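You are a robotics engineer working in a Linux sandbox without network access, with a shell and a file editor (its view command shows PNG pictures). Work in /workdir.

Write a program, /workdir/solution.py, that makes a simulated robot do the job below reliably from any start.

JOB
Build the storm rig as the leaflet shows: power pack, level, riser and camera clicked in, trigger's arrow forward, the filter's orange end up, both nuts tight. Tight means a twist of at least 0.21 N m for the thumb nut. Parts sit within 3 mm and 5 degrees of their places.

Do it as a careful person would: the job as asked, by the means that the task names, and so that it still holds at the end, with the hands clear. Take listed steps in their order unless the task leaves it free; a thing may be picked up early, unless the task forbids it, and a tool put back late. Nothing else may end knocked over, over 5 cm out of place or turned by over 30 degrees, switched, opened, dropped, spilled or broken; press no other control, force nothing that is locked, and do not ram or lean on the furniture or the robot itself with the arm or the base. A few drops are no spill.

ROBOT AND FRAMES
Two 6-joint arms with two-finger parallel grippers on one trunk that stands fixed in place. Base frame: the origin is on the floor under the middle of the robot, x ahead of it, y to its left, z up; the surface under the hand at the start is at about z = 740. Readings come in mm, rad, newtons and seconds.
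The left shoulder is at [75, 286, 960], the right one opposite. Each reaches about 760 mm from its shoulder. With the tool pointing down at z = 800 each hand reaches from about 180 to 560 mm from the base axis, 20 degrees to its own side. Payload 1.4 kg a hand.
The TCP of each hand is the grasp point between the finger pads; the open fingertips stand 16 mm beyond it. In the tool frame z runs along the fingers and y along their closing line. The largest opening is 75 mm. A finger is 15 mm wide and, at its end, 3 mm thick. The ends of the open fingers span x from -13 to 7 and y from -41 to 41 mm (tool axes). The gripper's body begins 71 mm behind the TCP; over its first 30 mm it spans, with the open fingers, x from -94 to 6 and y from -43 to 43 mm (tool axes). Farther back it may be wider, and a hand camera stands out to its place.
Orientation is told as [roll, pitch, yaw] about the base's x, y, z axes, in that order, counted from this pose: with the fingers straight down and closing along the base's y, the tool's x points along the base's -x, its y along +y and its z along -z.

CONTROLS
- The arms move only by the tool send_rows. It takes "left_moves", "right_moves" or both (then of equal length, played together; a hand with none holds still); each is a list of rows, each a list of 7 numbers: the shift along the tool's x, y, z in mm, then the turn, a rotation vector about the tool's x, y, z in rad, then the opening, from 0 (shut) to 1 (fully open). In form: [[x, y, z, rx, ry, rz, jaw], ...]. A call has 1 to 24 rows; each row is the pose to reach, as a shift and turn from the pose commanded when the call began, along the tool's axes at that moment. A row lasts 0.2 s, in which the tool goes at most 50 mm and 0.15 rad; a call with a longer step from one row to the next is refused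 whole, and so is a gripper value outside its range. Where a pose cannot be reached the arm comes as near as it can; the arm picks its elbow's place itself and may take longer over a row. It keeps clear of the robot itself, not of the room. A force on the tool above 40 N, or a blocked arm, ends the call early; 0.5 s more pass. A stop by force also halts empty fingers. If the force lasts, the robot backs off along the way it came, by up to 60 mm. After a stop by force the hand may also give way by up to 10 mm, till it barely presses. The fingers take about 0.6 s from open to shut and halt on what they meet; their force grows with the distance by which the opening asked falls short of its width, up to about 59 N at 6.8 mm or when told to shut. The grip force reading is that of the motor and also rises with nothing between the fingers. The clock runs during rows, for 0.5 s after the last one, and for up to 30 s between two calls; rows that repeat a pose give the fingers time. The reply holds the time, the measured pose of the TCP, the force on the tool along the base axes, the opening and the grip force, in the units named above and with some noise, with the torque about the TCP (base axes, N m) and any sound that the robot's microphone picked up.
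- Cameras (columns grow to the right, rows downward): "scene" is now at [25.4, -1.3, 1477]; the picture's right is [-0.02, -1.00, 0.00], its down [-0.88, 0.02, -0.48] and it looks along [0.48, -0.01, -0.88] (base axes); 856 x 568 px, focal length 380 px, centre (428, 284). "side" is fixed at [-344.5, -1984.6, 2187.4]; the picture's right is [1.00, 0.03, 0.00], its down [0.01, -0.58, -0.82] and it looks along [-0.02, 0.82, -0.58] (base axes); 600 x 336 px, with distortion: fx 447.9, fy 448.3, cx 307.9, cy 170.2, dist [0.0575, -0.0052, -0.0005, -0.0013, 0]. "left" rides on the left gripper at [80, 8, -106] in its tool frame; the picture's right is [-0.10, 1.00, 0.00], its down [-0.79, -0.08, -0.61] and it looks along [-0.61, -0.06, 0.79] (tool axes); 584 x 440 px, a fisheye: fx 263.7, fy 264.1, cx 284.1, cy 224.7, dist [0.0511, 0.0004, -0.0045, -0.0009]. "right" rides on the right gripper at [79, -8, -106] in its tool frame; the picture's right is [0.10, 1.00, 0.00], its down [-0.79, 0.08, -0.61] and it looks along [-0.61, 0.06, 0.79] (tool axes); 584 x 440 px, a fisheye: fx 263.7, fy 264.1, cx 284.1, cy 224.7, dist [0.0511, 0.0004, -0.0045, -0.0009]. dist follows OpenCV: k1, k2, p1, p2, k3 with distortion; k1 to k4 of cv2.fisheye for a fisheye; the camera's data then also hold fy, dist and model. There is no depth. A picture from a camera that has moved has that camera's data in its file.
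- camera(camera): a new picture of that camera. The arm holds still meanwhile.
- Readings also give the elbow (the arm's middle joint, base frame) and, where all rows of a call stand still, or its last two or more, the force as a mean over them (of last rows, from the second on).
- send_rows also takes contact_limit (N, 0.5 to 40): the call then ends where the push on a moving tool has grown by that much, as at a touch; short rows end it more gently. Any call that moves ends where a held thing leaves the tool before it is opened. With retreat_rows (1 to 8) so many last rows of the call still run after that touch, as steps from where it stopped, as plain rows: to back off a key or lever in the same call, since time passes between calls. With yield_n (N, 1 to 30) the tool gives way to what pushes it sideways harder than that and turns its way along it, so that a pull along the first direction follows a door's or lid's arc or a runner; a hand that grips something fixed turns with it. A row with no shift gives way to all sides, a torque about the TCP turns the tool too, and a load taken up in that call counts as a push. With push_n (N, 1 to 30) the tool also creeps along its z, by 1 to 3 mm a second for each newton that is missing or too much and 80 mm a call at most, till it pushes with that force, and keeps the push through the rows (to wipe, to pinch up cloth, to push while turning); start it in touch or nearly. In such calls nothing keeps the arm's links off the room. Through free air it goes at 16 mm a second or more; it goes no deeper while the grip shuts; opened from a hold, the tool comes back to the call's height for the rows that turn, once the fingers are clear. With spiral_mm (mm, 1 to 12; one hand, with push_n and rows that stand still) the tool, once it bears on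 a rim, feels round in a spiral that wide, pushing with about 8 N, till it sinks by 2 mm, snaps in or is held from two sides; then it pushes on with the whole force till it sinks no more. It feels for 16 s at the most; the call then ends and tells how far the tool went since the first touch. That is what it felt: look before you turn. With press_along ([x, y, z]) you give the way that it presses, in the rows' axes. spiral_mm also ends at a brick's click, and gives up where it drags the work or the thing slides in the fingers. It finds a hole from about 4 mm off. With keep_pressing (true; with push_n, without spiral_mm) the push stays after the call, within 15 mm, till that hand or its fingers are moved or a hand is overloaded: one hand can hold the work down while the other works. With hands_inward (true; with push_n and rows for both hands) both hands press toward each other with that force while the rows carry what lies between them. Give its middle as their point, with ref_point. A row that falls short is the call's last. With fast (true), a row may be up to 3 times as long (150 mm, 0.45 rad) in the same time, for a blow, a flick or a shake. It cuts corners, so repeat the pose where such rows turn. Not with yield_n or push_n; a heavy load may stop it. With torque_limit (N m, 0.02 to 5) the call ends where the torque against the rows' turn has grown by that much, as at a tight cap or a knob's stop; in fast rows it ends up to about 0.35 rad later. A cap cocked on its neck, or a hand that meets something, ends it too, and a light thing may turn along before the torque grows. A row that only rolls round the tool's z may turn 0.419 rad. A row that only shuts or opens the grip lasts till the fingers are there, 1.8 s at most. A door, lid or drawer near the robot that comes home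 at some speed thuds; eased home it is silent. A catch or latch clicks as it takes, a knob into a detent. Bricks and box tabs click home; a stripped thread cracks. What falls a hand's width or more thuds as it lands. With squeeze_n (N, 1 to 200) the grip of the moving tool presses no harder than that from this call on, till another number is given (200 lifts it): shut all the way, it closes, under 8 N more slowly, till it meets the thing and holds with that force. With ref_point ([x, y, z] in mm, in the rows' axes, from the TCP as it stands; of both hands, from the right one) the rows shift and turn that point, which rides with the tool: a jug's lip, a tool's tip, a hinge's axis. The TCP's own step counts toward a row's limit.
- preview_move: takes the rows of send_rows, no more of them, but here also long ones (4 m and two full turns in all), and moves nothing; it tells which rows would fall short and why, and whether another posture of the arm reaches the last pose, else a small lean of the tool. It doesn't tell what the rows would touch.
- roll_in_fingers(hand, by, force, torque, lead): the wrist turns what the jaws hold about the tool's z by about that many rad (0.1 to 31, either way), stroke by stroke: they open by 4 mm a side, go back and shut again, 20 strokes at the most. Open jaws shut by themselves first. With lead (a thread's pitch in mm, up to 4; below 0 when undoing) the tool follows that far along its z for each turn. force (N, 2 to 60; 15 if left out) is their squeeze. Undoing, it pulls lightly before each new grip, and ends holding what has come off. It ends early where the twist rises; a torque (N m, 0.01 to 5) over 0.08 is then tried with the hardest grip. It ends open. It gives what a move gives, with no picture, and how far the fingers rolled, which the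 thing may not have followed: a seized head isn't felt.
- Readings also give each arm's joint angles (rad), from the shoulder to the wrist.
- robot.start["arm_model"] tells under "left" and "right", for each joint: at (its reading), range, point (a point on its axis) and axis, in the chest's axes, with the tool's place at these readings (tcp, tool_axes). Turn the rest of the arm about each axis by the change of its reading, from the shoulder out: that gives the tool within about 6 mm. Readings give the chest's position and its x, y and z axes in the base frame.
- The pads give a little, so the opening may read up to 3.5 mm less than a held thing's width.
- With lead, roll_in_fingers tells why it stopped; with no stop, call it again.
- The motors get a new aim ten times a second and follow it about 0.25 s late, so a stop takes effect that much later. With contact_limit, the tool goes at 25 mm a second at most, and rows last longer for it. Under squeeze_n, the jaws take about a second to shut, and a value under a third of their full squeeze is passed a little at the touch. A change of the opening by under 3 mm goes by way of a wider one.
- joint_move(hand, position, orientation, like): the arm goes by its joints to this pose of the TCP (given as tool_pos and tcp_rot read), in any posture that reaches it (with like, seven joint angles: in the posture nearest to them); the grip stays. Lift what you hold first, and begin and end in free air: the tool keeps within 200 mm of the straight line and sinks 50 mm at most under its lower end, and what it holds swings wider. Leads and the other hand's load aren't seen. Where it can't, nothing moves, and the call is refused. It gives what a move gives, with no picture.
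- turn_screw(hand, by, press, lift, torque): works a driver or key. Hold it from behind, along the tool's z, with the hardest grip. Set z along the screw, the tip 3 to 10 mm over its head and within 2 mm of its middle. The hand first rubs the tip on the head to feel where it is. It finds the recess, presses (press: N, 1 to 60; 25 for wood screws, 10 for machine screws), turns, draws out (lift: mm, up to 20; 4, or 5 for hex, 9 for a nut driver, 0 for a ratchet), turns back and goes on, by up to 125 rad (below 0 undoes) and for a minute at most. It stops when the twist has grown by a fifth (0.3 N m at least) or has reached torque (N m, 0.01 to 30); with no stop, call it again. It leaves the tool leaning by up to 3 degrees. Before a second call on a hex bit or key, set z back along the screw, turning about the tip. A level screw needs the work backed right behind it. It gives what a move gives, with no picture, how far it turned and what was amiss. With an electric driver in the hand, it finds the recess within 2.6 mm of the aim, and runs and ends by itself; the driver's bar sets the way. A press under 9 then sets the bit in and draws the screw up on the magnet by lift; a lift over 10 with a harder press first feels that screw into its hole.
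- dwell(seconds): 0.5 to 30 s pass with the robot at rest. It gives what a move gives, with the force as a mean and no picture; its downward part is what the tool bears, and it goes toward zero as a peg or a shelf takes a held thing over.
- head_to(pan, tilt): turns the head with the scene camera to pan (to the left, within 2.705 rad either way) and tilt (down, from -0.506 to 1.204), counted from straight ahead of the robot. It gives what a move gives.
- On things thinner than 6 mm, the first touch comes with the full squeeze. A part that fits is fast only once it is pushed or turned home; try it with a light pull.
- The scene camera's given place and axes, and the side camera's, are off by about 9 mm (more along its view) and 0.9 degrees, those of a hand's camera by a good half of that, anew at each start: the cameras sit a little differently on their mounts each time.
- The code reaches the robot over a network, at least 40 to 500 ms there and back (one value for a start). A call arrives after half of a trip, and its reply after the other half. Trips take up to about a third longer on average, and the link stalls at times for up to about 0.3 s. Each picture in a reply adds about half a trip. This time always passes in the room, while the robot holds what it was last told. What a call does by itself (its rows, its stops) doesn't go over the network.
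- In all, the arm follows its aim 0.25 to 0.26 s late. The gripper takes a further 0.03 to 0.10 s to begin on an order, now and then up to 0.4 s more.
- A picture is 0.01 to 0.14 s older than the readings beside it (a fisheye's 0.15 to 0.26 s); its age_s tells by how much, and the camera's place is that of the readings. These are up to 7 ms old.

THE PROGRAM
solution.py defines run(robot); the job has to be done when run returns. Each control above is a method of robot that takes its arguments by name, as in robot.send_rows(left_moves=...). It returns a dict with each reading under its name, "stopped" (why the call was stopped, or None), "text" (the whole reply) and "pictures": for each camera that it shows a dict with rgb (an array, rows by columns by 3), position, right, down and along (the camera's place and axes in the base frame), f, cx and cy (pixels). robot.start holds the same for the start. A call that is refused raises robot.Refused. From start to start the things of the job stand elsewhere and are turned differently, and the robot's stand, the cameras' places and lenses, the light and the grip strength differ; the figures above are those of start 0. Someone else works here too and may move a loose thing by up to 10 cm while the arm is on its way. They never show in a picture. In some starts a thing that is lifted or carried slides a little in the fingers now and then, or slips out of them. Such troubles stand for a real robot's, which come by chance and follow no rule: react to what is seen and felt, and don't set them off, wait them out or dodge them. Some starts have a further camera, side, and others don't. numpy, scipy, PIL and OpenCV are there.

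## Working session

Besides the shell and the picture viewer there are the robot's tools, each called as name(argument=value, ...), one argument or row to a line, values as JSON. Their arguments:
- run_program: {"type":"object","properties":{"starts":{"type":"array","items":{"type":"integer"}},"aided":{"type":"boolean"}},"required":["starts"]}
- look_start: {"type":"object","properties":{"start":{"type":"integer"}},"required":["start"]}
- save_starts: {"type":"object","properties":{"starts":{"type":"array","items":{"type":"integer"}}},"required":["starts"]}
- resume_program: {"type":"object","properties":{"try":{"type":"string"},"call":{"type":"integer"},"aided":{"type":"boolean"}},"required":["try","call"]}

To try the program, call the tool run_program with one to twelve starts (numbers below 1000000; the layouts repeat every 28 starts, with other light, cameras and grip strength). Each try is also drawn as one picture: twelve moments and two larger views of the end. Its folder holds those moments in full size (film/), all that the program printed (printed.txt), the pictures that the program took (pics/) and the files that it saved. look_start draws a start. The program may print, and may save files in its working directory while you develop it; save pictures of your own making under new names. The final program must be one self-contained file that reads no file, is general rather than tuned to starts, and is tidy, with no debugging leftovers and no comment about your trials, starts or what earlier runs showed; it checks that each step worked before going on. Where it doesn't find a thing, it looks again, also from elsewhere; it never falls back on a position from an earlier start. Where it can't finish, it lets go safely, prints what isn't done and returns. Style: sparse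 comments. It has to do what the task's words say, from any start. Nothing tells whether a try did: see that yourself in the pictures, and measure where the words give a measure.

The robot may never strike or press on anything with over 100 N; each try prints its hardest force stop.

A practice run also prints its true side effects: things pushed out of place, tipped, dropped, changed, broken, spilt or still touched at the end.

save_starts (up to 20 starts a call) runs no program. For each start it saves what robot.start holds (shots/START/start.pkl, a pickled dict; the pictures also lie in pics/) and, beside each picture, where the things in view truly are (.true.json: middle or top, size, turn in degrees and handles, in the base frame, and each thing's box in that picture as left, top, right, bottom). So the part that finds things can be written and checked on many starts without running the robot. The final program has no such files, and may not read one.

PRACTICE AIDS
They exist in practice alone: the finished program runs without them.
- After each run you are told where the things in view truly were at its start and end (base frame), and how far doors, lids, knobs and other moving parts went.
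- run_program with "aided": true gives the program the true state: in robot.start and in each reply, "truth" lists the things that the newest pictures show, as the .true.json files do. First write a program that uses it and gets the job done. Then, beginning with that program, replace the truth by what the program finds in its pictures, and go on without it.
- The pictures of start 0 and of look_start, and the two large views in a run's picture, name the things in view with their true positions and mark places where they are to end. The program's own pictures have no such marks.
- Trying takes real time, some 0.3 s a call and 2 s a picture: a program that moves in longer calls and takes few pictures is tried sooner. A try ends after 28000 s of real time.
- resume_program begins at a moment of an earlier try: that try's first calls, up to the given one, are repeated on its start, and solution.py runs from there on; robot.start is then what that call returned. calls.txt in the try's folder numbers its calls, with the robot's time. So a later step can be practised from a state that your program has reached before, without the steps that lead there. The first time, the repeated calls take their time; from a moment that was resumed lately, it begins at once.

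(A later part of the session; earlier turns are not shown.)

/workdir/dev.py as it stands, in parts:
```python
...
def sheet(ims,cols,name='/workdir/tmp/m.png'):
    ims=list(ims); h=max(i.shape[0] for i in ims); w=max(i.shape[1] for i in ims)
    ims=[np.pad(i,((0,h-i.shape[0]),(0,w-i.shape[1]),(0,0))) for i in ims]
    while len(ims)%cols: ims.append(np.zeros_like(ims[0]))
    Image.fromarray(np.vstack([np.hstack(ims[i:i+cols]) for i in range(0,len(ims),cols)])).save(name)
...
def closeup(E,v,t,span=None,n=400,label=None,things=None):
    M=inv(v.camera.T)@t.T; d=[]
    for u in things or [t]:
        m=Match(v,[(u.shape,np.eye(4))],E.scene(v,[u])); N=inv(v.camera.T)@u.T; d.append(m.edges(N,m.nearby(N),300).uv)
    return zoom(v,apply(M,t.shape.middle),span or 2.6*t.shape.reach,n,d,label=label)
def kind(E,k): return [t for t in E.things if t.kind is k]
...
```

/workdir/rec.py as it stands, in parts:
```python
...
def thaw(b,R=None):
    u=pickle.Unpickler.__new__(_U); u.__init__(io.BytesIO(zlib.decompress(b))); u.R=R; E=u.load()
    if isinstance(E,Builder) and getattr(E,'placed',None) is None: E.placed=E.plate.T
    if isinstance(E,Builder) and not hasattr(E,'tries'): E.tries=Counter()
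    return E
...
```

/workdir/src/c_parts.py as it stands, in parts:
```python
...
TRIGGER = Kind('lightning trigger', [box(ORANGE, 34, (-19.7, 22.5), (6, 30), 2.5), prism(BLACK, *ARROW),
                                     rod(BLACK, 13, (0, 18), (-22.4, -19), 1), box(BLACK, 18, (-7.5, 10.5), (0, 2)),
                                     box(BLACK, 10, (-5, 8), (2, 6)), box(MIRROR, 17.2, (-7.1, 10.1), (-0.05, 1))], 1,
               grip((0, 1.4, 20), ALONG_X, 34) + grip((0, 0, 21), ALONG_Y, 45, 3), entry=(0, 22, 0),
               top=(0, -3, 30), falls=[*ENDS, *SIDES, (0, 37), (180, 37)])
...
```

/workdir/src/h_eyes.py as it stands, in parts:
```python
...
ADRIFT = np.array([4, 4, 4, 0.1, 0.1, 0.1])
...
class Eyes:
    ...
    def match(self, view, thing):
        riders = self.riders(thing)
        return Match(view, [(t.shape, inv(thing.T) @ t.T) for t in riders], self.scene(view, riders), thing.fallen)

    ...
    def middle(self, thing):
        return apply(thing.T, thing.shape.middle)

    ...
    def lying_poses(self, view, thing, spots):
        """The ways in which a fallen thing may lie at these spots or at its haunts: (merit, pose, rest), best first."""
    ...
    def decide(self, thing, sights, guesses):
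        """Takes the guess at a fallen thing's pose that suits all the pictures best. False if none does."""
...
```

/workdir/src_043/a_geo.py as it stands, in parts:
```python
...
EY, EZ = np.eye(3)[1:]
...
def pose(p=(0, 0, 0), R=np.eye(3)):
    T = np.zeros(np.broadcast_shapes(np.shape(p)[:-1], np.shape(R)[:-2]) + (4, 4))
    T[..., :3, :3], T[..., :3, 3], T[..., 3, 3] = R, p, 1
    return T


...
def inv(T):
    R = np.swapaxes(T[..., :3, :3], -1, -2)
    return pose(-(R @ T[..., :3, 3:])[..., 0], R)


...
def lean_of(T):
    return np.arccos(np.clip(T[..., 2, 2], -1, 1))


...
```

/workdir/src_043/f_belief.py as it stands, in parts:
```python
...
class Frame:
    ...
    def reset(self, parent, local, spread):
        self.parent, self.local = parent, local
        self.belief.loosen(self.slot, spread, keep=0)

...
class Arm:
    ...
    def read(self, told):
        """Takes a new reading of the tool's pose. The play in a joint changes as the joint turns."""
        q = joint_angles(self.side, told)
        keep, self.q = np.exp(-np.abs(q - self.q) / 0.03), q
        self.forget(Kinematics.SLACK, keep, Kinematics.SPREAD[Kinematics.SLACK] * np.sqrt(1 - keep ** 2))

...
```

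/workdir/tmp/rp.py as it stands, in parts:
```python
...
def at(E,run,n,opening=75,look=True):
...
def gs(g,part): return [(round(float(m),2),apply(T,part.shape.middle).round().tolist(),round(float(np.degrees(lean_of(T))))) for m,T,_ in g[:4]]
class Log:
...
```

```bash
cd /workdir; cat src/h_eyes.py
```

```text
# ---------------------------------------------------------------- seeing

Fit = namedtuple('Fit', 'M prior spread info merit')
# What gives a thing away: a colour, the heights at which it shows, and the width of that patch.
CUES = {PLATE: (YELLOW, [9], 200), ROOF: (SLATE, [3], 190), LEAFLET: (PAPER, [90, 130, 170], 250),
        RISER: (BLUE, [35], 50), NUT: (RED, [10], 28), LEVEL: (LIME, [18], 18), TRIGGER: (ORANGE, [20], 36),
        FILTER_STAND: (AMBER, [85, 95], 40), CAMERA: (BLACK, [35], 100), POST_STAND: (STEEL, [40, 70, 100, 130], 14),
        PACK: (BLACK, [22], 50), WEIGHT: (GREY, [10], 48), HOLDER: (GREY, [10, 25, 45, 65], 50)}
KIT = [*CUES, WEIGHT, NUT]
IN_STANDS = {FILTER_STAND: [(kind, pose((0, y, 5)) @ spin(0, 0.03)) for kind, y in zip(FILTERS, (-20.5, 20.5))],
             POST_STAND: [(POST, pose((-35, 0, 5))), (POST, pose((35, 0, 5)))]}
MERITS = (0.62, 0.48)
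UPRIGHT = np.array([0.15, 0.002, 0.002])
ADRIFT = np.array([4, 4, 4, 0.1, 0.1, 0.1])
BETWEEN_VIEWS = np.diag(np.square([1.2, 1.2, 1.2, 0.01, 0.01, 0.01]))


def on_table(shift, turn):
    return np.r_[shift, shift, UPRIGHT, turn]


def leaning(shape, rest):
    """Poses over the origin in which a thing is propped up from this rest by another thing."""
    bearing, tilt = grid(np.arange(8) * PI / 4, [0.3, 0.65]).T
    poses = spin(1, tilt) @ spin(2, bearing) @ rest
    return [pose(-np.r_[apply(T, shape.middle)[:2], apply(T, shape.skin)[:, 2].min()]) @ T for T in poses]


class Eyes:
    """Keeps track of the arms and of the things on the table."""

    def __init__(self, robot):
        self.robot, self.belief, self.rng = robot, Belief(), np.random.default_rng(0)
        self.arms = [Arm(self.belief, name) for name in ('left', 'right')]
        self.neck = Frame(self.belief, np.eye(4), np.zeros(6))
        self.head = Frame(self.belief, np.eye(4), [6, 6, 9, 0.012, 0.012, 0.012], self.neck)
        self.catch, self.sprung = None, False
        self.whites, self.table = {}, np.array([[200.0, -600], [750, 350]])
        self.take(robot.start)
        for arm in self.arms:
            arm.mount = inv(arm.told(arm.q)) @ told_pose(robot.start['pictures'][arm.name])
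            arm.camera = Frame(self.belief, arm.mount, [4, 4, 7, 0.007, 0.007, 0.007], arm)
        self.things = [Thing(self.belief, kind) for kind in sorted(KIT, key=KIT.index)]
        self.plate = self.things[0]
        for stand in self.things[:]:
            for kind, local in IN_STANDS.get(stand.kind, ()):
                self.things.append(Thing(self.belief, kind))
                self.things[-1].reset(stand, local, [1.2, 0.8, 0.4, 0.02, 0.006, 0.015])
                self.things[-1].known, self.things[-1].rack = True, (stand, local)

    def take(self, reply):
        for arm in self.arms:
            turn = Rotation.from_euler('xyz', reply[arm.name + '_tcp_rot']).as_matrix()
            arm.read(pose(reply[arm.name + '_tool_pos'], turn) @ TOOL_DOWN)
            arm.opening, arm.borne = reply[arm.name + '_grip_width'], reply[arm.name + '_wrist_force'][2] > 9
        return self.listen(reply)

    def listen(self, reply):
        for sound in re.findall(r'\w+', str(reply.get('heard', ''))):
            self.catch = sound if sound in ('snap', 'pop') else self.catch
            self.sprung = {'snap': False, 'pop': True}.get(sound, self.sprung)
        return reply

    def clicked(self):
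        return self.catch == 'snap'

    def present(self):
        return [t for t in self.things if all(u.known for u in self.things if t.rides_on(u))]

    def riders(self, thing):
        return [t for t in self.things if t.rides_on(thing) and t.known or t is thing]

    # -- pictures

    def picture(self, arm=None):
        name = arm.name if arm else 'scene'
        return self.view(self.listen(self.robot.camera(camera=name))['pictures'][name], arm)

    def view(self, picture, arm=None):
        if not arm:
            self.neck.local = told_pose(picture)
        view = View(picture, arm.camera if arm else self.head)
        for other in self.arms:
            links = UPPER_BALLS, FOREARM_BALLS, WRIST_BALLS, hand_balls(other.opening)
            for T, balls in zip(other.kin.frames(other.q), links[:0 if other is arm else 2 if other.held else 4]):
                view.block(apply(T, balls[:, :3]), balls[:, 3] + 3)
        spots = grid(*(np.linspace(40, n - 40, 34) for n in view.size))
        ground = self.ground(view, spots)
        bare = view.shows(spots) & (ground > self.table[0]).all(1) & (ground < self.table[1]).all(1)
        bare &= first_hits(self.scene(view), view.rays(spots))[1] < 0
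        self.whites[arm] = view.balance(spots[bare], self.whites.get(arm, 150.0))
        return view

    @staticmethod
    def ground(view, uv):
        eye, rays = view.camera.T[:3, 3], view.rays(uv) @ view.camera.T[:3, :3].T
        return eye[:2] + rays[:, :2] * (TABLE - eye[2]) / np.minimum(rays[:, 2:], -0.01)

    def scene(self, view, apart=()):
        to_camera = inv(view.camera.T)
        scene = [(t.shape, to_camera @ t.T) for t in self.present() if t not in apart]
        scene.append((SHELF, to_camera @ pose((7, 0, 0))))
        for arm in self.arms:
            if arm.held or arm.camera is view.camera:
                hand = fingers(FINGER_ROOTS, arm.opening) + ([] if arm in apart else fingers(FINGER_TIPS, arm.opening))
                scene += [(shape, to_camera @ arm.T @ L) for shape, L in hand + [(GRIPPER_BODY, np.eye(4))]]
        return scene

    def match(self, view, thing):
        riders = self.riders(thing)
        return Match(view, [(t.shape, inv(thing.T) @ t.T) for t in riders], self.scene(view, riders), thing.fallen)

    # -- following what is known

    def fit(self, match, M, spread, turns=None):
        """The best fit near M. `turns` are tried about the subject's z on top of its doubt."""
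        size, J = match.size(M), match.pixel_rates(M)[1]
        loose = np.sqrt(np.diag(J @ spread @ J.T).max() + size ** 2 * np.diag(spread)[3:].max())
        starts = [(M, M)]
        if turns is not None or loose > 2:
            pace = np.clip(3.5 / size, 0.06, 0.2)
            count = int(min(2.5 * np.sqrt(spread[5, 5]), 0.5) / pace)
            found = sorted(match.search(M, spread, np.arange(-count, count + 1) * pace if turns is None else turns),
                           key=lambda item: -item[0])
            starts = []
            for score, N in found:
                if score > 0.7 * found[0][0] and all(gap(N, other)[1] > 0.5 for other, _ in starts):
                    starts.append((N, M if turns is None else pose(M[:3, 3], N[:3, :3])))
        fits = []
        for N, prior in starts[:4]:
            reach = np.clip(min(2.5 * loose, size / 6), 3, 9)
            N, share, info = match.refine(N, prior, spread, np.geomspace(reach, 2, 3 + (reach > 5)))
            fits.append(Fit(N, prior, spread, info, share * np.sqrt(match.colours(N)[1])))
        return max(fits, key=lambda fit: fit.merit, default=Fit(M, M, spread, np.zeros((6, 6)), 0.0))

    def accept(self, view, frame, fit):
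        shift, after = untwist(inv(fit.prior) @ fit.M), np.linalg.inv(np.linalg.inv(fit.spread) + fit.info)
        self.belief.correct(self.belief.relation(frame, view.camera), fit.spread, shift, after)

    def expected(self, view, frame):
        M = inv(view.camera.T) @ frame.T
        blur = norm(M[:3, 3]) / view.f[0]
        noise = np.r_[np.full(3, 0.1 + 0.25 * blur), np.full(3, 0.002 + 0.002 * blur)]
        return M, self.belief.spread(frame, view.camera) + np.diag(noise ** 2)

    def see_fingers(self, view, arm):
        match = Match(view, fingers(FINGER_TIPS, arm.opening), self.scene(view, [arm]))
        M, spread = self.expected(view, arm)
        fit = self.fit(match, M, spread)
        if fit.merit > 0.5:
            self.accept(view, arm, fit)

    def track(self, view, thing, learn=True, least=0.45):
        """True if the thing shows where it is expected, False if it should but doesn't, None if it is out of sight."""
        match, (M, spread) = self.match(view, thing), self.expected(view, thing)
        in_sight = match.colours(M)[0]
        if in_sight < 0.15:
            return None
        fit = self.fit(match, M, spread)
        shift = untwist(inv(M) @ fit.M)
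        surprise, dim = shift @ np.linalg.solve(spread, shift), thing.kind is HOLDER
        if fit.merit > least - 0.08 * dim and surprise < (40 if fit.merit < 0.7 else 80):
            if learn:
                self.accept(view, thing, fit)
            return True
        return False if in_sight > (0.6 if fit.merit > 0.15 else 0.25) else None

    def middle(self, thing):
        return apply(thing.T, thing.shape.middle)

    def loose(self):
        return [t for t in self.things if t.known and t.parent is None]

    def look(self, arm, *subjects):
        """Follows what a hand's camera shows, the subjects each by itself. Gives the view and what was seen."""
        view, seen = self.picture(arm), {}
        away = {t: norm(self.middle(t) - view.camera.T[:3, 3]) for t in self.loose() if t.kind is not LEAFLET}
        if not arm.held:
            self.see_fingers(view, arm)
        near = sorted((t for t in away if away[t] < 330 + 2 * t.shape.reach), key=lambda t: away[t] / t.shape.reach)
        racked = [t for t in self.things if t.parent in near and t.parent.kind in IN_STANDS]
        for thing in dict.fromkeys([*near, *racked, *subjects]):
            seen[thing] = self.track(view, thing)
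        verdicts = Counter(seen.values())
        if verdicts[False] > max(verdicts[True], 1):
            # When most things seem to have moved, it is the arm that stands off its reading.
            arm.forget(Kinematics.SLACK, 1.0, 4 * Kinematics.SPREAD[Kinematics.SLACK])
            seen = {thing: verdict or self.track(view, thing) for thing, verdict in seen.items()}
        for thing in near:
            in_sight = self.match(view, thing).colours(inv(view.camera.T) @ thing.T)[0]
            missed = seen[thing] is False and (any(seen.values()) or thing in subjects and thing is not self.plate)
            if not thing.fallen and (missed or not thing.examined and in_sight > 0.7 and away[thing] < 340):
                seen[thing] = self.examine(view, thing, seen[thing])
            if seen[thing]:
                thing.misses = 0
                if thing.kind.rests and len(thing.kind.twins) == 1 and thing.front < 1.5 and away[thing] < 340:
                    self.check_front(view, thing)
        return view, seen

    def check_front(self, view, thing):
        """Some parts look much the same from behind. Adds up the evidence, and turns the part about if need be."""
        match, (M, spread) = self.match(view, thing), self.expected(view, thing)
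        ahead, about = (self.fit(match, P, spread + np.diag(on_table(2, 0.01) ** 2)) for P in (M, M @ spin(2, PI)))
        thing.front += match.favour(ahead.M, about.M) + 4 * (ahead.merit - about.merit)
        if thing.front < -0.4:
            self.note('turned about', thing.kind.name, thing.front)
            thing.front *= -1
            thing.reset(None, thing.T @ spin(2, PI), ADRIFT / 2 if thing.fallen else on_table(3, 0.04))
            self.track(view, thing)

    def examine(self, view, thing, seen):
        """Makes sure which way round a thing stands, and looks for it near by if it has been moved."""
        if thing.examined and not thing.kind.grips:
            return None
        match, spot = self.match(view, thing), self.middle(thing)[:2]
        merit = self.fit(match, *self.expected(view, thing)).merit if seen else 0.0
        if not (seen and thing.kind.round):
            seen = self.find(view, thing, max(merit + 0.04, 0.55), [spot], 4) or seen
        if not seen:
            spots = [other for other in self.likely_spots(view, thing, 8) if norm(other - spot) < 160]
            seen = any(self.find(view, thing, least, spots) for least in MERITS)
        if not seen and norm(self.middle(thing) - view.camera.T[:3, 3]) < 340:
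            thing.misses += 1
            if not thing.examined or thing.misses > 1 and thing is not self.plate:
                thing.not_at.append(spot)
                thing.lose()
        thing.examined |= seen
        return seen

    # -- finding things

    def unexplained(self, view, apart=()):
        """A mask of the pixels that show the table's top or something on it that is not accounted for."""
        uv = grid(*(np.arange(1.5, n, 4) for n in view.size))
        rays = view.rays(uv)
        free = (first_hits(self.scene(view, apart), rays, -0.5)[1] < 0) & view.shows(uv)
        return cv2.resize(np.float32(free.reshape(len(np.unique(uv[:, 0])), -1).T), tuple(view.size)) > 0.9

    def likely_spots(self, view, thing, count):
        """Places on the table where the thing's telling colour shows and nothing known accounts for it."""
        colour, heights, width = CUES[thing.kind]
        xs, ys = (np.arange(a, b, 5.0) for a, b in zip(*self.table + ((-15,), (15,))))
        uv = view.pixel(grid(heights, xs, ys)[:, [1, 2, 0]] + TABLE * EZ)
        tones = view.sample(uv, view.tones)
        sign = np.max([likeness(tones, tone(np.multiply(colour[:3], shade))) for shade in (1, colour[3])], 0)
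        sign *= np.clip(norm(tones - tone(np.ones(3))) / 0.15 - 0.5, 0, 1)
        free = view.sample(uv, np.float32(self.unexplained(view, self.riders(thing))))
        if np.ptp(colour[:3]) < 0.05:
            ground = self.ground(view, uv)
            free *= ((ground > self.table[0] + 10) & (ground < self.table[1] - 10)).all(1)
        sign, free = (cv2.GaussianBlur(v.reshape(len(heights), len(xs), -1).mean(0), (0, 0), width / 16)
                      for v in (sign * free, free))
        sign /= 0.2 + 0.8 * free
        if view.camera is not self.head:
            sign *= np.hypot(xs[:, None] - view.camera.T[0, 3], ys - view.camera.T[1, 3]) < 420
        spots = []
        while len(spots) < count and sign.max() > 0.08:
            i, j = np.unravel_index(sign.argmax(), sign.shape)
            spots.append((xs[i], ys[j]))
            cv2.circle(sign, (int(j), int(i)), int(5 + width / 10), 0, -1)
        return spots

    def scan(self, view, match, T, doubt, alike):
        """The best fit about the pose T, turned any way unless it looks alike from all sides."""
        M, seen = inv(view.camera.T) @ T, adjoint(inv(T)) @ view.camera.jacobian()
        count = 1 if alike else int(2 * PI / np.clip(6 / match.size(M), 0.13, 0.26)) + 1
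        spread = seen @ self.belief.P @ seen.T + np.diag(np.square(doubt))
        return self.weighed(match, self.fit(match, M, spread, np.arange(count) * 2 * PI / count))

    @staticmethod
    def weighed(match, fit):
        in_sight = match.colours(fit.M)[0]
        return fit._replace(merit=fit.merit * (0.7 + 0.3 * in_sight) * (in_sight > 0.35))

    def overlaps(self, thing, T):
        others = {other: (other.T, 0) for other in self.present() if not other.rides_on(thing)}
        return np.mean(distances(others, apply(T, thing.shape.skin), 0) < -2.5) > 0.15

    def ruled_out(self, thing, T, merit):
        return merit < 0.7 and any(norm(apply(T, thing.shape.middle)[:2] - wrong) < 20 for wrong in thing.not_at)

    def find(self, view, thing, merit, spots=None, shift=None):
        """Looks for a thing that stands upright on the table."""
        match, shift, best = self.match(view, thing), shift or 4 + thing.shape.reach / 7, None
        for spot in self.likely_spots(view, thing, 5) if spots is None else spots:
            fit = self.scan(view, match, standing(*spot, 0) @ pose(-match.middle * (1, 1, 0)),
                            [shift, shift, 0.6, 0.006, 0.006, 0.15], thing.kind.round)
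            if fit.merit > merit and not self.ruled_out(thing, view.camera.T @ fit.M, fit.merit):
                best, merit = fit, fit.merit
            if merit > 0.8:
                break
        if best is None:
            return False
        thing.reset(None, levelled(view.camera.T @ best.M), on_table(40, 0.3))
        thing.known, thing.misses, thing.front = True, 0, 0.0
        M, spread = self.expected(view, thing)
        N, _, info = self.match(view, thing).refine(best.M, M, spread, (2,))
        self.accept(view, thing, Fit(N, M, spread, info, merit))
        return True

    def outline_table(self, view):
        """Finds the rectangle that takes in the most of the table's colour and the least of any other."""
        xs, ys = np.arange(120, 1050, 8.0), np.arange(-1000, 800, 8.0)
        uv = view.pixel(grid(xs, ys, [TABLE]))
        off = np.abs(view.sample(uv, cv2.blur(view.tones, (3, 3))) - tone(np.ones(3)))
        gain = ((off < (0.6, 0.2, 0.2)).all(1) - 0.5) * view.sample(uv, np.float32(self.unexplained(view)))
        gain, spans = gain.reshape(len(xs), -1), [slice(None), slice(None)]
        for axis in (1, 0, 1, 0):
            total = np.cumsum(gain[spans[0]].sum(0) + 0.1 if axis else gain[:, spans[1]].sum(1) + 0.1)
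            last = (total - np.minimum.accumulate(total)).argmax()
            spans[axis] = slice(total[:last + 1].argmin(), last + 1)
        if len(xs[spans[0]]) > 30 and len(ys[spans[1]]) > 60:
            self.table = np.array([xs[spans[0]][[0, -1]], ys[spans[1]][[0, -1]]]).T

    def find_missing(self, view, merits=MERITS):
        for merit in merits:
            for thing in self.things:
                if not (thing.known or thing.fallen) and self.find(view, thing, merit):
                    thing.examined = False
                    if thing.kind is LEAFLET and view.camera is self.head:
                        self.outline_table(view)

    def survey(self):
        """Checks every thing with the head camera and looks for those that are missing."""
        view = self.picture()
        if not self.plate.known:
            self.outline_table(view)
        for thing in self.loose():
            if thing.fallen or thing.examined and not thing.kind.grips:
                continue
            if self.track(view, thing, learn=False) is False and self.find(view, thing, MERITS[0]):
                thing.examined = False
        self.find_missing(view)
        return view

    # -- finding what has fallen

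    def odd_spots(self, view, thing, count):
        """Points on the table or on things, where the picture shows the thing's colours instead of theirs."""
        if thing.kind is POST:
            return self.strips(view, thing, count)
        xs, ys = (np.arange(1.0, n, 3) for n in view.size)
        uv, eye, scene = grid(xs, ys), view.camera.T[:3, 3], self.scene(view, [thing])
        depth, owner, colours, _ = first_hits(scene, view.rays(uv), up=view.camera.T[2, :3])
        rays = view.rays(uv) @ view.camera.T[:3, :3].T
        depth = np.minimum(depth, (TABLE - eye[2]) / np.minimum(rays[:, 2], -0.01))
        X, tones = eye + depth[:, None] * rays, view.sample(uv, view.tones).reshape(len(xs), -1, 3)
        due = tone(np.where(owner[:, None] < 0, 1.0, colours)).reshape(tones.shape)
        off = np.array([tones - np.roll(due, shift, (0, 1)) for shift in grid([-1, 0, 1], [-1, 0, 1])])
        off[..., 0] -= np.clip(off[..., 0], -0.7, 0)
        own = np.max([likeness(tones, tone(shade * colour[:3])) for colour in np.unique(thing.shape.colours, axis=0)
                      for shade in (1, colour[3])], 0)

        def amid(mask):
            return cv2.erode(np.uint8(mask.reshape(own.shape)), np.ones((3, 3)))
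        fair = view.shows(uv) & ((X[:, :2] > self.table[0]) & (X[:, :2] < self.table[1])).all(1)
        fair &= owner < [shape for shape, _ in scene].index(SHELF)
        gradient = cv2.morphologyEx(view.tones, cv2.MORPH_GRADIENT, np.ones((3, 3)))
        busy = norm(view.sample(uv, gradient)).reshape(own.shape)
        odd = np.maximum(norm(off).min(0), 1.4 * (busy - np.median(busy)) * amid(fair & (owner < 0)))
        sign = own * np.clip(odd / 0.4 - 0.5, 0, 1) * amid(fair)
        away, sizes = norm(X[:, :2] - self.middle(thing)[:2]), thing.shape.hi - thing.shape.lo
        blur = np.median(sizes) * view.f[0] / np.median(depth[np.argsort(away)[:50]]) / 9 + 0.5
        sign = cv2.GaussianBlur(sign, (0, 0), blur).ravel() / (1 + away / 200)
        spots = []
        while len(spots) < count and sign.max() > 0.06:
            i = sign.argmax()
            spots.append(X[i] + rays[i] / min(rays[i, 2], -0.4) * sizes.min() / 2 * (1, 1, 0))
            sign[norm(uv - uv[i]) < 8 * blur] = 0
        return spots

    def strips(self, view, thing, count):
        """Points on the table about which two edges run side by side, as along a lying post."""
        centre = np.r_[self.middle(thing)[:2], TABLE + 10]
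        X = centre + grid(*[np.arange(-160, 161) * 2.5] * 2, [0])
        uv, flat = view.pixel(X), [t for t in self.loose() if t.shape.hi[2] < 45]
        fair = view.sample(uv, np.float32(self.unexplained(view, [thing, *flat])))
        fair *= ((X[:, :2] > self.table[0] + 8) & (X[:, :2] < self.table[1] - 8)).all(1)
        top = np.float32(np.c_[view.sample(uv, view.tones)[:, 0], fair]).reshape(321, 321, 2)
        sign = np.zeros((321, 321), np.float32)
        for angle in range(0, 180, 3):
            turn = cv2.getRotationMatrix2D((160, 160), angle, 1)
            light, fair = cv2.split(cv2.warpAffine(top, turn, (321, 321)))
            edge = np.minimum(np.abs(np.gradient(light, axis=0)), 0.15) * cv2.erode(fair, np.ones((3, 1)))
            edge = cv2.dilate(cv2.blur(edge, (75, 1)), np.ones((3, 1)))
            both = np.minimum(np.roll(edge, 4, 0), np.roll(edge, -4, 0))
            sign = np.maximum(sign, cv2.warpAffine(both, cv2.invertAffineTransform(turn), (321, 321)))
        spots, sign = [], sign.ravel()
        while len(spots) < count and sign.max() > 0.03:
            spots.append(X[sign.argmax()])
            sign[norm(X - spots[-1]) < 45] = 0
        return spots

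    def lying_poses(self, view, thing, spots):
        """The ways in which a fallen thing may lie at these spots or at its haunts: (merit, pose, rest), best first."""
        def scanned(spot, rest, tilt):
            fit = self.scan(view, Match(view, [(thing.shape, rest)], others, True), pose(spot),
                            [shift, shift, 3, tilt, tilt, 0.15], thing.kind.round and abs(rest[2, 2]) > 0.99)
            return fit.merit, view.camera.T @ fit.M @ rest
        others, shift = self.scene(view, [thing]), 3 + thing.shape.reach / 6
        found = [(*scanned(spot, rest, 0.04), rest) for spot, rest in itertools.product(spots, thing.kind.rests)]
        if found and view.camera is not self.head:
            merit, T, rest = max(found, key=lambda item: item[0])
            spot = np.r_[apply(T, thing.shape.middle)[:2], TABLE]
            props = {t: (t.T, 0) for t in self.present() if t is not thing}
            if 0.15 < merit < 0.7 and flat_distances(props, spot) < thing.shape.reach:
                found += [(*scanned(spot, lean, 0.12), None) for lean in leaning(thing.shape, rest)]
        for T in thing.haunts:
            match = self.match(view, thing)
            fit = self.weighed(match, self.fit(match, inv(view.camera.T) @ T, np.diag(ADRIFT ** 2)))
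            found.append((fit.merit, view.camera.T @ fit.M, None))
        found = [(merit, T, rest) for merit, T, rest in found
                 if not (self.ruled_out(thing, T, merit) or self.overlaps(thing, T))]
        return sorted(found, key=lambda item: -item[0])

    def agree(self, sights, T, root):
        """Fits one pose to several pictures, each given as a match and the inverse of its camera's pose."""
        spread = root @ root.T
        for match, C in sights:
            fit = self.fit(match, C @ T, spread + BETWEEN_VIEWS)
            if fit.merit > 0.35:
                T, spread = inv(C) @ fit.M, np.linalg.inv(np.linalg.inv(fit.spread) + fit.info)
        fits = [self.fit(match, C @ T, BETWEEN_VIEWS) for match, C in sights]
        weights = [match.colours(fit.M)[0] + 0.05 for (match, _), fit in zip(sights, fits)]
        merits = [fit.merit * (1 + min(match.favour(fit.M), 0)) for (match, _), fit in zip(sights, fits)]
        return np.average(merits, weights=weights) * min(1, 0.6 + 0.3 * sum(weights)), T

    def decide(self, thing, sights, guesses):
        """Takes the guess at a fallen thing's pose that suits all the pictures best. False if none does."""
        options = [(*self.agree(sights, T, np.diag(ADRIFT / 4)), np.diag(ADRIFT / 4), False) for T in thing.haunts[:2]]
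        for _, T, rest in guesses:
            merit, T = self.agree(sights, T, np.diag(ADRIFT))
            sunk = max(TABLE - apply(T, thing.shape.skin)[:, 2].min(), 0)
            options.append((merit - 0.05 - 0.015 * max(sunk - 2, 0), raised(T, sunk), np.diag(ADRIFT / 2), False))
            if rest is not None:
                z = min((TABLE, self.plate.T[2, 3] + 9), key=lambda z: abs((T @ inv(rest))[2, 3] - z))
                root = adjoint(inv(rest)) * on_table(3, 0.08)
                merit, T = self.agree(sights, levelled(T @ inv(rest), z) @ rest, root)
                options.append((merit, levelled(T @ inv(rest), z) @ rest, root, z == TABLE and rest[2, 2] > 0.99))
        merit, T, root, upright = max(options, key=lambda option: option[0], default=(0, None, None, None))
        self.note('decide', thing.kind.name, [(round(o[0], 2), round(np.degrees(lean_of(o[1])))) for o in options])
        if merit > 0.42:
            thing.reset(None, T, root)
            thing.known, thing.examined, thing.fallen, thing.astray = True, True, not upright, False
        return thing.known
```

```bash
cd /workdir; cat > tmp/q5.py <<'EOF'
exec(open('tmp/rp.py').read())
R='043_start205'
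E=thaw(open('tmp/s205.bin','rb').read(),Log())
p=kind(E,TRIGGER)[0]; p.fallen=True; ims=[]
print(len(p.shape.skin), len(TRIGGER.shape.skin))
p.shape=TRIGGER.shape; p.kind=TRIGGER
def test(ns,start):
    sights=[];G=[]; p.known=False
    p.reset(None,pose(start),np.zeros(6))
    for n in ns:
        t0=time.time(); v=at(E,R,n); sp=[np.array([252,-328,740.])] if not G else [E.middle(p)-p.shape.reach/3*EZ]
        g=E.lying_poses(v,p,sp); print(n,gs(g,p),round(time.time()-t0)); G+=g[:3]
        if len(G)==3: p.reset(None,g[0][1],3*ADRIFT)
        sights.append((E.match(v,p),inv(v.camera.T)))
    E.decide(p,sights,G); print(E.middle(p),np.degrees(lean_of(p.T))); ims.append(closeup(E,v,p)); return v
v=test((350,353,355),(250,-350,750))
sheet(ims,1)
EOF
time python tmp/q5.py 2>&1 | tail -12
```

```text
86 86
350 [(0.86, [254.0, -327.0, 751.0], 178), (0.67, [255.0, -328.0, 747.0], 23), (0.66, [255.0, -327.0, 745.0], 2), (0.59, [253.0, -326.0, 748.0], 45)] 7
353 [(0.76, [252.0, -329.0, 753.0], 179), (0.61, [252.0, -330.0, 745.0], 1), (0.52, [251.0, -325.0, 755.0], 32), (0.5, [252.0, -325.0, 752.0], 30)] 6
355 [(0.83, [253.0, -327.0, 754.0], 179), (0.64, [253.0, -327.0, 746.0], 1), (0.39, [249.0, -320.0, 773.0], 91), (0.34, [253.0, -328.0, 748.0], 36)] 9
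decide lightning trigger [(np.float64(0.73), 178), (np.float64(0.79), 180), (np.float64(0.35), 12), (np.float64(0.32), 37), (np.float64(0.38), 1), (np.float64(0.54), 0), (np.float64(0.68), 178), (np.float64(0.74), 180), (np.float64(0.37), 2), (np.float64(0.51), 0), (np.float64(0.09), 50), (np.float64(0.29), 37), (np.float64(0.73), 178), (np.float64(0.79), 180), (np.float64(0.38), 1), (np.float64(0.54), 0), (np.float64(0.14), 91), (np.float64(0.2), 90)]
[ 252.92 -327.51  755.08] 180.0
real	0m24.827s
user	0m24.674s
sys	0m0.132s
```

```bash
cd /workdir; cat src/k_job.py; sed -n 115,130p src/c_parts.py; grep -n "def sheet" -A12 dev.py;  grep -n "def closeup" -A14 dev.py
```

```text
# ---------------------------------------------------------------- the job

# A picture or a plan that leaves nothing to go by counts as a setback too.
TROUBLE = Setback, ValueError, IndexError


class Builder(Skills):
    def __init__(self, robot):
        super().__init__(robot)
        self.fitted, self.done, self.attempt, self.placed = {}, 0, None, None
        self.stuck, self.tries, self.vain_searches = set(), Counter(), Counter()

    def busy(self):
        return next((arm for arm in self.arms if arm.held), None)

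    # -- looking round

    def tour(self):
        """Gauges both arms against the plate and has a close look at every thing."""
        self.survey()
        if not self.plate.known:
            raise Setback('the plate does not show')
        for arm in self.arms:
            for jaw in (FULL_OPENING, 30):
                arm.jaw = jaw
                self.visit([arm], self.middle(self.plate), (260, 340))
            for thing in self.loose():
                if not thing.examined and thing.kind is not LEAFLET and (thing.T[1, 3] < -40) == (arm.side > 0):
                    arm.jaw = self.rng.uniform(15, FULL_OPENING)
                    self.visit([arm], self.middle(thing))
        self.search()

    def search(self):
        """Looks with the head, and with the hands for what that does not show: first where it cannot see."""
        view = self.survey()
        xs, ys = np.arange(max(self.table[0, 0], 170) + 20, 720, 40), np.arange(*self.table[:, 1], 40)
        points = grid(xs, ys, [TABLE + 10])
        need = sum((8 * (norm(points - t.T[:3, 3]) < 90) for t in self.things if not t.known), np.ones(len(points)))
        for _ in range(14):
            if view:
                uv, free = view.pixel(points), np.float32(self.unexplained(view))
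                need *= np.where(view.shows(uv) & (view.sample(uv, free) > 0.5), 0.15, 1)
            need *= flat_distances(self.layout(), points) > 0
            if all(t.known or t.fallen for t in self.things):
                return
            near = norm(points[:, None] - points) < 110
            best = (near @ need).argmax()
            need[near[best]] *= 0.5
            view = self.visit(self.arms, points[best], (240, 380))
            if view:
                self.find_missing(view, [0.6])

    def retrieve(self, part):
        """Looks for a part that has fallen: where the head's picture hints at it, under the hand, then all over."""
        head, fall = self.picture(), np.r_[self.middle(part)[:2], TABLE + 10]
        spots = self.odd_spots(head, part, 5)
        hints = [apply(T, part.shape.middle) for merit, T, _ in self.lying_poses(head, part, spots)[:1] if merit > 0.45]
        rest = grid(np.arange(self.table[0, 0] + 40, 680, 150), np.arange(*self.table[:, 1], 150), [TABLE + 10])
        rest = rest[np.argsort(norm(rest - fall))[:12]]
        visited = []
        for point in [*hints, fall, fall, *spots, *rest]:
            eyes = [eye for earlier, eye in visited if norm(point - earlier) < 70]
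            if len(eyes) > (point is fall):
                continue
            view = self.visit(self.arms, point, (190, 300), eyes)
            if view:
                visited.append((point, view.camera.T[:3, 3]))
                guesses = self.lying_poses(view, part, self.odd_spots(view, part, 4))
                self.note('guesses', point, [(round(m, 2), apply(T, part.shape.middle).round().tolist(), round(np.degrees(lean_of(T)))) for m, T, _ in guesses[:3]])
                if guesses and guesses[0][0] > 0.33 and self.inspect(part, view, guesses):
                    return
        self.vain_searches[part] += 1

    def inspect(self, part, view, guesses):
        """Makes out from several sides how a fallen part lies."""
        part.reset(None, guesses[0][1], 3 * ADRIFT)
        point, near = self.middle(part), 110 + 1.3 * part.shape.reach
        foot = point - part.shape.reach / 3 * EZ * (part.kind is not POST)
        sights, eyes, guesses = [], [], guesses[:3]
        try:
            for again in (False, True, True):
                if again:
                    part.known = True
                    view = self.visit(self.arms, point, (near, near + 70), eyes)
                    guesses += self.lying_poses(view, part, [foot])[:3] if view else []
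                if view:
                    sights.append((self.match(view, part), inv(view.camera.T)))
                    eyes.append(view.camera.T[:3, 3])
        finally:
            part.known = False
        if self.decide(part, sights, guesses):
            return True
        part.not_at.append(point[:2])
        return False

    # -- making room

    def pick_ways(self, part, layout):
        def chastened(found):
            return {key: cost + 1.5 * sum(part.setbacks[k] for k in key) for key, cost in found.items()}
        found = chastened(ways(pick_costs, self.arms, part.kind, part.T, layout))
        if part.kind in FILTERS and abs(part.T[2, 1]) > 0.99:
            found |= chastened(flush_ways(self.arms, part.kind, part.T, layout))
        if part.parent is None and (part.fallen or min(found.values(), default=np.inf) > 5):
            found |= chastened(odd_ways(self.arms, part.kind, part.T, layout, self.rng))
        return found

    def easy_ways(self, kind):
        return {(arm, grip): 0 for arm in self.arms for grip in usable_grips(kind) if grip.cost < 0.2}

    def take_up(self, part, way):
        self.attempt = part, way
        self.pick(part, way)

    def shift_aside(self, part, later):
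        """Sets a part where it stands clear of a later layout. False if there is no way to."""
        layout = without(self.layout(part), part)
        way, spot = stopover(part.kind, self.pick_ways(part, layout), self.easy_ways(part.kind), layout, later,
                             self.table, self.rng)
        self.note('aside', part.kind.name, way and way.cost)
        if way:
            self.take_up(part, way)
            self.put_down(way.arm, spot)
        return way is not None

    def movable(self):
        return [t for t in self.loose() if t.kind.grips and t is not self.plate and not t.fallen]

    def rig_for(self, part, plate=None):
        return rig_before(steps_of(part.kind)[-1], self.plate.T if plate is None else plate)

    def clear_the_rig(self):
        """Shifts the parts that would be hard to take once the rig has grown beside them."""
        for part in self.movable():
            rig, case = self.rig_for(part), (self.arms, part.kind, part.T)
            if (self.tries[part, self.plate] < 2 and np.isinf(pick_cost(*case, rig, True))
                    and pick_cost(*case, rig) > pick_cost(*case, {}) + 0.3):
                self.tries[part, self.plate] += self.shift_aside(part, rig)

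    def draw_nearer(self, part):
        if part.parent is not None or not (part.fallen or part.kind.top) or self.tries[part] > 7:
            return False
        way, shift = drag_plan(self.arms, part, without(self.layout(part), part), self.table, self.rng)
        if way:
            self.note('drag', part.kind.name, shift, way.cost)
            self.attempt = part, way
            self.tries[part] += 1
            self.drag(part, way, shift)
            part.setbacks.clear()
        return way is not None

    def clear_way_to(self, part):
        layout = without(self.layout(part), part)
        now = min(self.pick_ways(part, layout).values(), default=np.inf)
        for other in sorted(self.movable(), key=lambda t: -t.shape.reach):
            if other is not part and norm(other.T[:3, 3] - part.T[:3, 3]) < 350 and self.tries[part, other] < 2:
                found = self.pick_ways(part, without(layout, other))
                if min(found.values(), default=np.inf) < now - 0.7:
                    self.tries[part, other] += 1
                    if self.shift_aside(other, {**self.rig_for(other), **lane(min(found, key=found.get)[0], part.T)}):
                        return True
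        return False

    def get_at(self, part):
        """Draws a part nearer or shifts what bars the way to it; the latter first if the part might tip."""
        remedies = [self.draw_nearer, self.clear_way_to]
        tall = not part.fallen and part.shape.hi[2] > 20
        return any(remedy(part) for remedy in (remedies[::-1] if tall else remedies))

    def place_plate(self):
        plate = self.plate
        if self.busy():
            self.put_back(self.busy())
        goal, blockers = plate_plan(self.arms, plate, self.layout(), self.table, set(self.movable()) - self.stuck)
        self.note('plate', plate.T[:2, 3], np.degrees(yaw_of(plate.T)), goal[:2, 3], np.degrees(yaw_of(goal)), [t.kind.name for t in blockers])
        swept = {Ghost(PLATE.shape, i): (T, 10) for i, T in enumerate(slide(plate.T, goal, 6))}
        for part in blockers:
            if not (part.known and self.shift_aside(part, {**swept, **self.rig_for(part, goal)})):
                self.stuck |= {part} if part.known else set()
                raise Setback(f'the {part.kind.name} cannot be shifted')
        if max(gap(plate.T, goal) * np.array([1, 100])) > 5:
            way = plate_way(self.arms, plate, slide(plate.T, goal, 9), self.layout())
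            if way is None:
                raise Setback('the plate cannot be slid into reach')
            self.slide_plate(way, goal)
            if max(gap(plate.T, goal) * np.array([1, 200])) > 20:
                raise Setback('the plate did not follow the hand')
        self.placed = plate.T

    # -- the steps

    def seat_of(self, step):
        kind, under, at = STEPS[step]
        return Seat(self.plate if under is None else self.fitted[under], pose(at), kind.entry, kind.drop)

    def candidates(self, step):
        """The parts that may serve for a step; one that sits badly on the rig comes first."""
        parts = [t for t in self.present() if t.kind is STEPS[step][0] and t not in self.fitted.values()]
        return [t for t in parts if t.rides_on(self.plate)] or parts

    def seat_ways(self, step, part):
        base, at, _, _ = self.seat_of(step)
        return ways(seat_costs, self.arms, part.kind, base.T @ at, without(self.layout(base), part), True)

    def passing(self, part, first, second):
        """A meeting of the hands that leads on: to a `second` way, to one that can right the part, or to any."""
        kind, layout = part.kind, without(self.layout(), part)
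        grips = usable_grips(kind) + any_grips(kind)
        takers = {(arm, grip): grip.cost + cost for grip, cost in zip(grips, cost_to_go(kind, grips))
                  for arm in self.arms if cost < STAGE + PASSING}
        plan = meeting(kind, first, {**takers, **second}, layout, self.table, self.rng)
        if plan is None:
            goals = sorted(second, key=second.get)[:8]
            helpers = {(self.other(arm), grip): PASSING + grip.cost for grip in grips[-150:] for arm, goal in goals
                       if hand_gap(grip, goal) > HANDS_APART + 3}
            plan = meeting(kind, first, helpers, layout, self.table, self.rng)
        return plan

    def onward(self, part, first, second, limit=np.inf):
        """The best way on from the `first` ways to the `second`: by a spot on the table, or from hand to hand."""
        kind, layout, best = part.kind, without(self.layout(part), part), (limit, None, None)
        least = min(first.values(), default=np.inf) + min(second.values(), default=np.inf)
        for rest, cost, links in sorted(zip(kind.rests, *righting(kind)), key=lambda item: item[1]):
            if least + 2 + cost < best[0]:
                takers = {(arm, grip): cost + grip.cost for arm in self.arms for grip in links} if cost else second
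                way, spot = stopover(kind, first, takers, layout, {}, self.table, self.rng, rest)
                best = min(best, (way.cost + 2, way, spot) if way else best, key=lambda option: option[0])
        if least + PASSING + 4 < best[0]:
            plan = self.passing(part, first, second)
            best = min(best, (plan.cost + PASSING, plan.give, plan) if plan else best, key=lambda option: option[0])
        return best

    def choose(self, step):
        """The part to take for a step, how, and what to do with it if it has to be gripped anew."""
        options = []
        for part in self.candidates(step):
            first, second = self.pick_ways(part, without(self.layout(part), part)), self.seat_ways(step, part)
            way = best_way(first, second)
            if way:
                options.append((way.cost, way, None, part))
            if way is None or way.cost > 4 and part.kind not in RACKED:
                options.append((*self.onward(part, first, second, way.cost if way else np.inf), part))
        return min((option for option in options if option[1]), key=lambda option: option[0], default=[None] * 4)[1:]

    def take_for(self, step):
        name = STEPS[step][0].name
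        if not self.candidates(step):
            raise Setback(f'no {name} is in sight')
        way, then, part = self.choose(step)
        if way and shows_hole(part) and part.setbacks.total() > 2 and self.draw_nearer(part):
            return
        if way:
            self.note('step', step, name, way.arm.name, np.degrees(lean_of(part.T @ way.grip.T @ TOOL_DOWN)).round(), round(way.cost, 1), then is not None)
            self.take_up(part, way)
            self.hand_on(way.arm, then)
        elif not any(self.get_at(part) for part in self.candidates(step)):
            for part in self.candidates(step):
                if part.fallen:
                    part.question()
                else:
                    self.visit(self.arms, self.middle(part), (200, 380))
            raise Setback(f'there is no way to bring a {name} to its place')

    def hand_on(self, arm, then):
        if isinstance(then, Meeting):
            self.note('pass', arm.held.kind.name, then.take.arm.name, then.T[:3, 3], round(then.cost, 1), then.take.grip.fine)
            self.pass_on(then)
        elif then is not None:
            self.note('down', round(np.degrees(lean_of(then))))
            self.put_down(arm, then)

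    def regrip(self, arm, step):
        """Sets the held part down to take it anew, or passes it to the other hand."""
        then = self.onward(arm.held, {(arm, self.actual_grip(arm)): 0}, self.seat_ways(step, arm.held))[2]
        if then is None:
            raise Setback(f'the {arm.held.kind.name} cannot be gripped anew')
        self.hand_on(arm, then)

    def serves(self, costs, arm, base, at):
        """Whether the hand's grip will do to put its part at a place on `base`."""
        found = costs(arm, self.actual_grip(arm), arm.held.kind, base.T @ at, self.layout(base), 0)
        return arm.grip.fine and np.isfinite(found.min())

    def fetch(self, step):
        """Gets the step's part into a hand, with a grip that serves at its seat."""
        kind, (base, at, _, _) = STEPS[step][0], self.seat_of(step)
        if not self.busy():
            self.clear_the_rig()
        for _ in range(9):
            arm = self.busy()
            if arm is None:
                self.take_for(step)
            elif arm.held.kind is not kind or arm.failures > 1:
                self.put_back(arm)
            elif self.serves(seat_costs, arm, base, at):
                return arm
            else:
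                self.regrip(arm, step)
        raise Setback(f'the {kind.name} cannot be gripped as its place asks')

    def put_back(self, arm):
        """Returns the held part to its stand, to a free spot on the table, or to where it lay."""
        part, kind, grip = arm.held, arm.held.kind, self.actual_grip(arm)
        if kind in RACKED:
            stand, local = part.rack
            if self.serves(pick_costs, arm, stand, local):
                return self.insert(arm, Seat(stand, local, (kind.lift - 8) * EZ, 0.0))
            return self.put_down(arm, part.haunts[0])
        spot = stopover(kind, {(arm, grip): 0}, self.easy_ways(kind), self.layout(part), self.rig_for(part),
                        self.table, self.rng)[1]
        self.put_down(arm, part.haunts[0] if spot is None else spot)

    def hover(self, part, step):
        """Brings an empty hand over a part that lies in its seat."""
        seat, found = self.seat_of(step), self.seat_ways(step, part)
        if not found:
            raise Setback(f'no hand can get at the {part.kind.name}')
        arm, grip = min(found, key=found.get)
        T = seat.base.T @ seat.at
        twin = self.best_twin(seat_costs, arm, grip, part.kind, T, without(self.layout(seat.base), part))
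        self.go(arm, backed(raised(T, max(0, short_of(seat, part))) @ twin @ grip.T, NUT_BACK_OFF + 15))
        self.catch = None
        return arm

    def adopt(self, part, step):
        """Takes a part that has fallen into its seat as put there."""
        arm, seat = self.hover(part, step), self.seat_of(step)
        doubtful = short_of(seat, part) > 2
        self.set_seated(part, seat)
        self.finish(arm, part, seat, doubtful)

    def relatch(self):
        """Presses the camera's stack home again, since one of its catches has been heard to open."""
        step = max(step for step in self.fitted if STEPS[step][0] in (CAMERA, TRIGGER))
        self.press_home(self.hover(self.fitted[step], step), self.fitted[step], True)
        if self.sprung:
            raise Setback('the camera and its riser do not click in again')

    def do_step(self, step):
        if step <= steps_of(RISER)[0] and max(gap(self.plate.T, self.placed) * np.array([1, 200])) > 18:
            self.place_plate()
        if self.sprung and steps_of(CAMERA)[0] < step <= steps_of(ROOF)[0] and not self.busy():
            self.relatch()
        seat = self.seat_of(step)
        if not (step in self.fitted and self.fitted[step].known):
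            self.fitted.pop(step, None)
            part = next((t for t in self.candidates(step) if t.fallen and t.parent is None and lies_in(seat, t)), None)
            if part and not self.busy() and self.seat_ways(step, part):
                self.adopt(part, step)
            else:
                arm = self.fetch(step)
                part = arm.held
                self.insert(arm, seat)
            self.fitted[step] = part
        if STEPS[step][0] is NUT:
            self.screw(self.fitted[step], seat)

    # -- setbacks

    def withdraw(self, arm):
        if not arm.held and arm.opening > arm.jaw + 1.5:
            self.set_jaw(arm, min(arm.opening + 10, FULL_OPENING))
        if clearance(arm, arm.q[None], arm.opening, self.obstacles(arm))[0][0] < 12:
            self.back_off(arm, 30)
        self.park(arm)

    def recover(self, thorough):
        """Takes the hands away and looks at everything. `thorough`: what is missing may have been knocked over."""
        if self.busy():
            self.busy().failures += 1
            self.survey()
            return
        if self.attempt:
            part, way = self.attempt
            part.setbacks.update([way.arm, way.grip])
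            if part.known and part not in self.fitted.values() and (part.fallen or part.setbacks.total() == 6):
                part.question()
        self.attempt = None
        for arm in self.arms:
            self.withdraw(arm)
        self.search()
        for part in self.things:
            if not part.known and part.kind.rests and (part.fallen or thorough) and self.vain_searches[part] < 3:
                self.retrieve(part)

    def persist(self, action, *arguments, tries=12):
        for attempt in range(tries):
            try:
                if attempt:
                    self.recover(attempt > 1)
                action(*arguments)
                self.attempt = None
                return
            except TROUBLE as setback:
                self.note('trace', '' if isinstance(setback, Setback) else traceback.format_exc()[-700:])
                print(f'Setback: {setback}.')
        raise Setback('too many setbacks')

    def build(self):
        for action in (self.swing_clear, self.tour, self.place_plate):
            self.persist(action)
        for step in range(len(STEPS)):
            self.persist(self.do_step, step)
            self.done += 1

    def leave(self):
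        """Lets go of what a hand still holds and takes both hands clear."""
        for arm in self.arms:
            for action in (self.put_back, self.put_back, self.release, self.withdraw, self.withdraw):
                try:
                    if arm.held or action == self.withdraw:
                        action(arm)
                except TROUBLE as setback:
                    print(f'Setback: {setback}.')

    def release(self, arm):
        lowest = apply(arm.held.T, arm.held.shape.skin)[:, 2].min()
        try:
            self.straight(arm, raised(arm.T, TABLE - lowest - 3), 5, contact_limit=5)
        finally:
            self.let_go(arm, 8)


def run(robot):
    builder = Builder(robot)
    try:
        builder.build()
    except TROUBLE as setback:
        print(f'Stopped: {setback}.')
    builder.leave()
    left = [kind.name for kind, _, _ in STEPS[builder.done:]]
    print('Not done: ' + ', '.join(left) + '.' if left else 'The storm rig is built.')
                                              + grip((0, 26 * s, 47), [-s * PI / 2], 48.1, 3)],
             entry=13.7, top=(0, 0, 45), clicks=True, falls=[*ENDS, (0, 76), (180, 81), (90, 76), (-90, 76)])
CAMERA = Kind('silver camera', camera_solids(), 1,
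              grip((32, 30.7, 66), ALONG_Y, 41.5) + grip((40, 30.7, 64), ALONG_Y, 41.5, 0.5)
              + grip((0, -20, 44), ALONG_X, 58.8, 3) + grip((-28, 30.7, 73), ALONG_Y, 41.5, 3.5), entry=7,
              mass=0.5, top=(0, 30, 96.8), clicks=True,
              falls=[(0, 0), *SIDES, (-90, 166), (-23, 90), (-150, 90)])
TRIGGER = Kind('lightning trigger', [box(ORANGE, 34, (-19.7, 22.5), (6, 30), 2.5), prism(BLACK, *ARROW),
                                     rod(BLACK, 13, (0, 18), (-22.4, -19), 1), box(BLACK, 18, (-7.5, 10.5), (0, 2)),
                                     box(BLACK, 10, (-5, 8), (2, 6)), box(MIRROR, 17.2, (-7.1, 10.1), (-0.05, 1))], 1,
               grip((0, 1.4, 20), ALONG_X, 34) + grip((0, 0, 21), ALONG_Y, 45, 3), entry=(0, 22, 0),
               top=(0, -3, 30), falls=[*ENDS, *SIDES, (0, 37), (180, 37)])
HOLDER = Kind('filter holder', holder_solids(), 1,
              grip((0, 7.5, 82), ALONG_Y, 8) + [g for s in (-1, 1) for g in grip((38 * s, 0, 66), ALONG_Y, 23, 3)
                                                + grip((36.6 * s, 0, 62), ALONG_X, 11, 3.5)], entry=75,
              top=(0, 7.5, 83), falls=ENDS + SIDES)
13:def sheet(ims,cols,name='/workdir/tmp/m.png'):
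14-    ims=list(ims); h=max(i.shape[0] for i in ims); w=max(i.shape[1] for i in ims)
15-    ims=[np.pad(i,((0,h-i.shape[0]),(0,w-i.shape[1]),(0,0))) for i in ims]
16-    while len(ims)%cols: ims.append(np.zeros_like(ims[0]))
17-    Image.fromarray(np.vstack([np.hstack(ims[i:i+cols]) for i in range(0,len(ims),cols)])).save(name)
18-PAL=[(255,0,255),(0,255,255),(0,255,0),(255,0,0)]
19-def zoom(view,c,span,n=500,draw=(),gamma=.7,label=None):
20-    """virtual camera on point c (camera frame); draw = list of uv arrays"""
21-    a=unit(c); D=np.linalg.norm(c); u=unit(-EX+a[0]*a) if view.fisheye is not None else unit(EX-a[0]*a); v=np.cross(a,u); s=(np.arange(n)-n/2)*span/n
22-    uv=view.project(c+s[None,:,None]*u+s[:,None,None]*v).astype(np.float32)
23-    im=cv2.remap(view.raw,uv,None,cv2.INTER_CUBIC); im=(255*np.clip(im/255,0,1)**gamma).astype(np.uint8)
24-    for k,pts in enumerate(draw):
25-        if not len(pts): continue
85:def closeup(E,v,t,span=None,n=400,label=None,things=None):
86-    M=inv(v.camera.T)@t.T; d=[]
87-    for u in things or [t]:
88-        m=Match(v,[(u.shape,np.eye(4))],E.scene(v,[u])); N=inv(v.camera.T)@u.T; d.append(m.edges(N,m.nearby(N),300).uv)
89-    return zoom(v,apply(M,t.shape.middle),span or 2.6*t.shape.reach,n,d,label=label)
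90-def kind(E,k): return [t for t in E.things if t.kind is k]
91-def state(run,n,R=None):
92-    """last frozen state at or before call n"""
93-    L=calls(run); st=None
94-    for name,kw,r,t in L:
95-        if name=='note':
96-            if r[0]=='state': st=r[1]
97-            if r[0]=='mark': st=r[3]
98-        elif 'refused' not in r and r['no']>n: break
99-    E=thaw(st,R or Still(None)); return E
```

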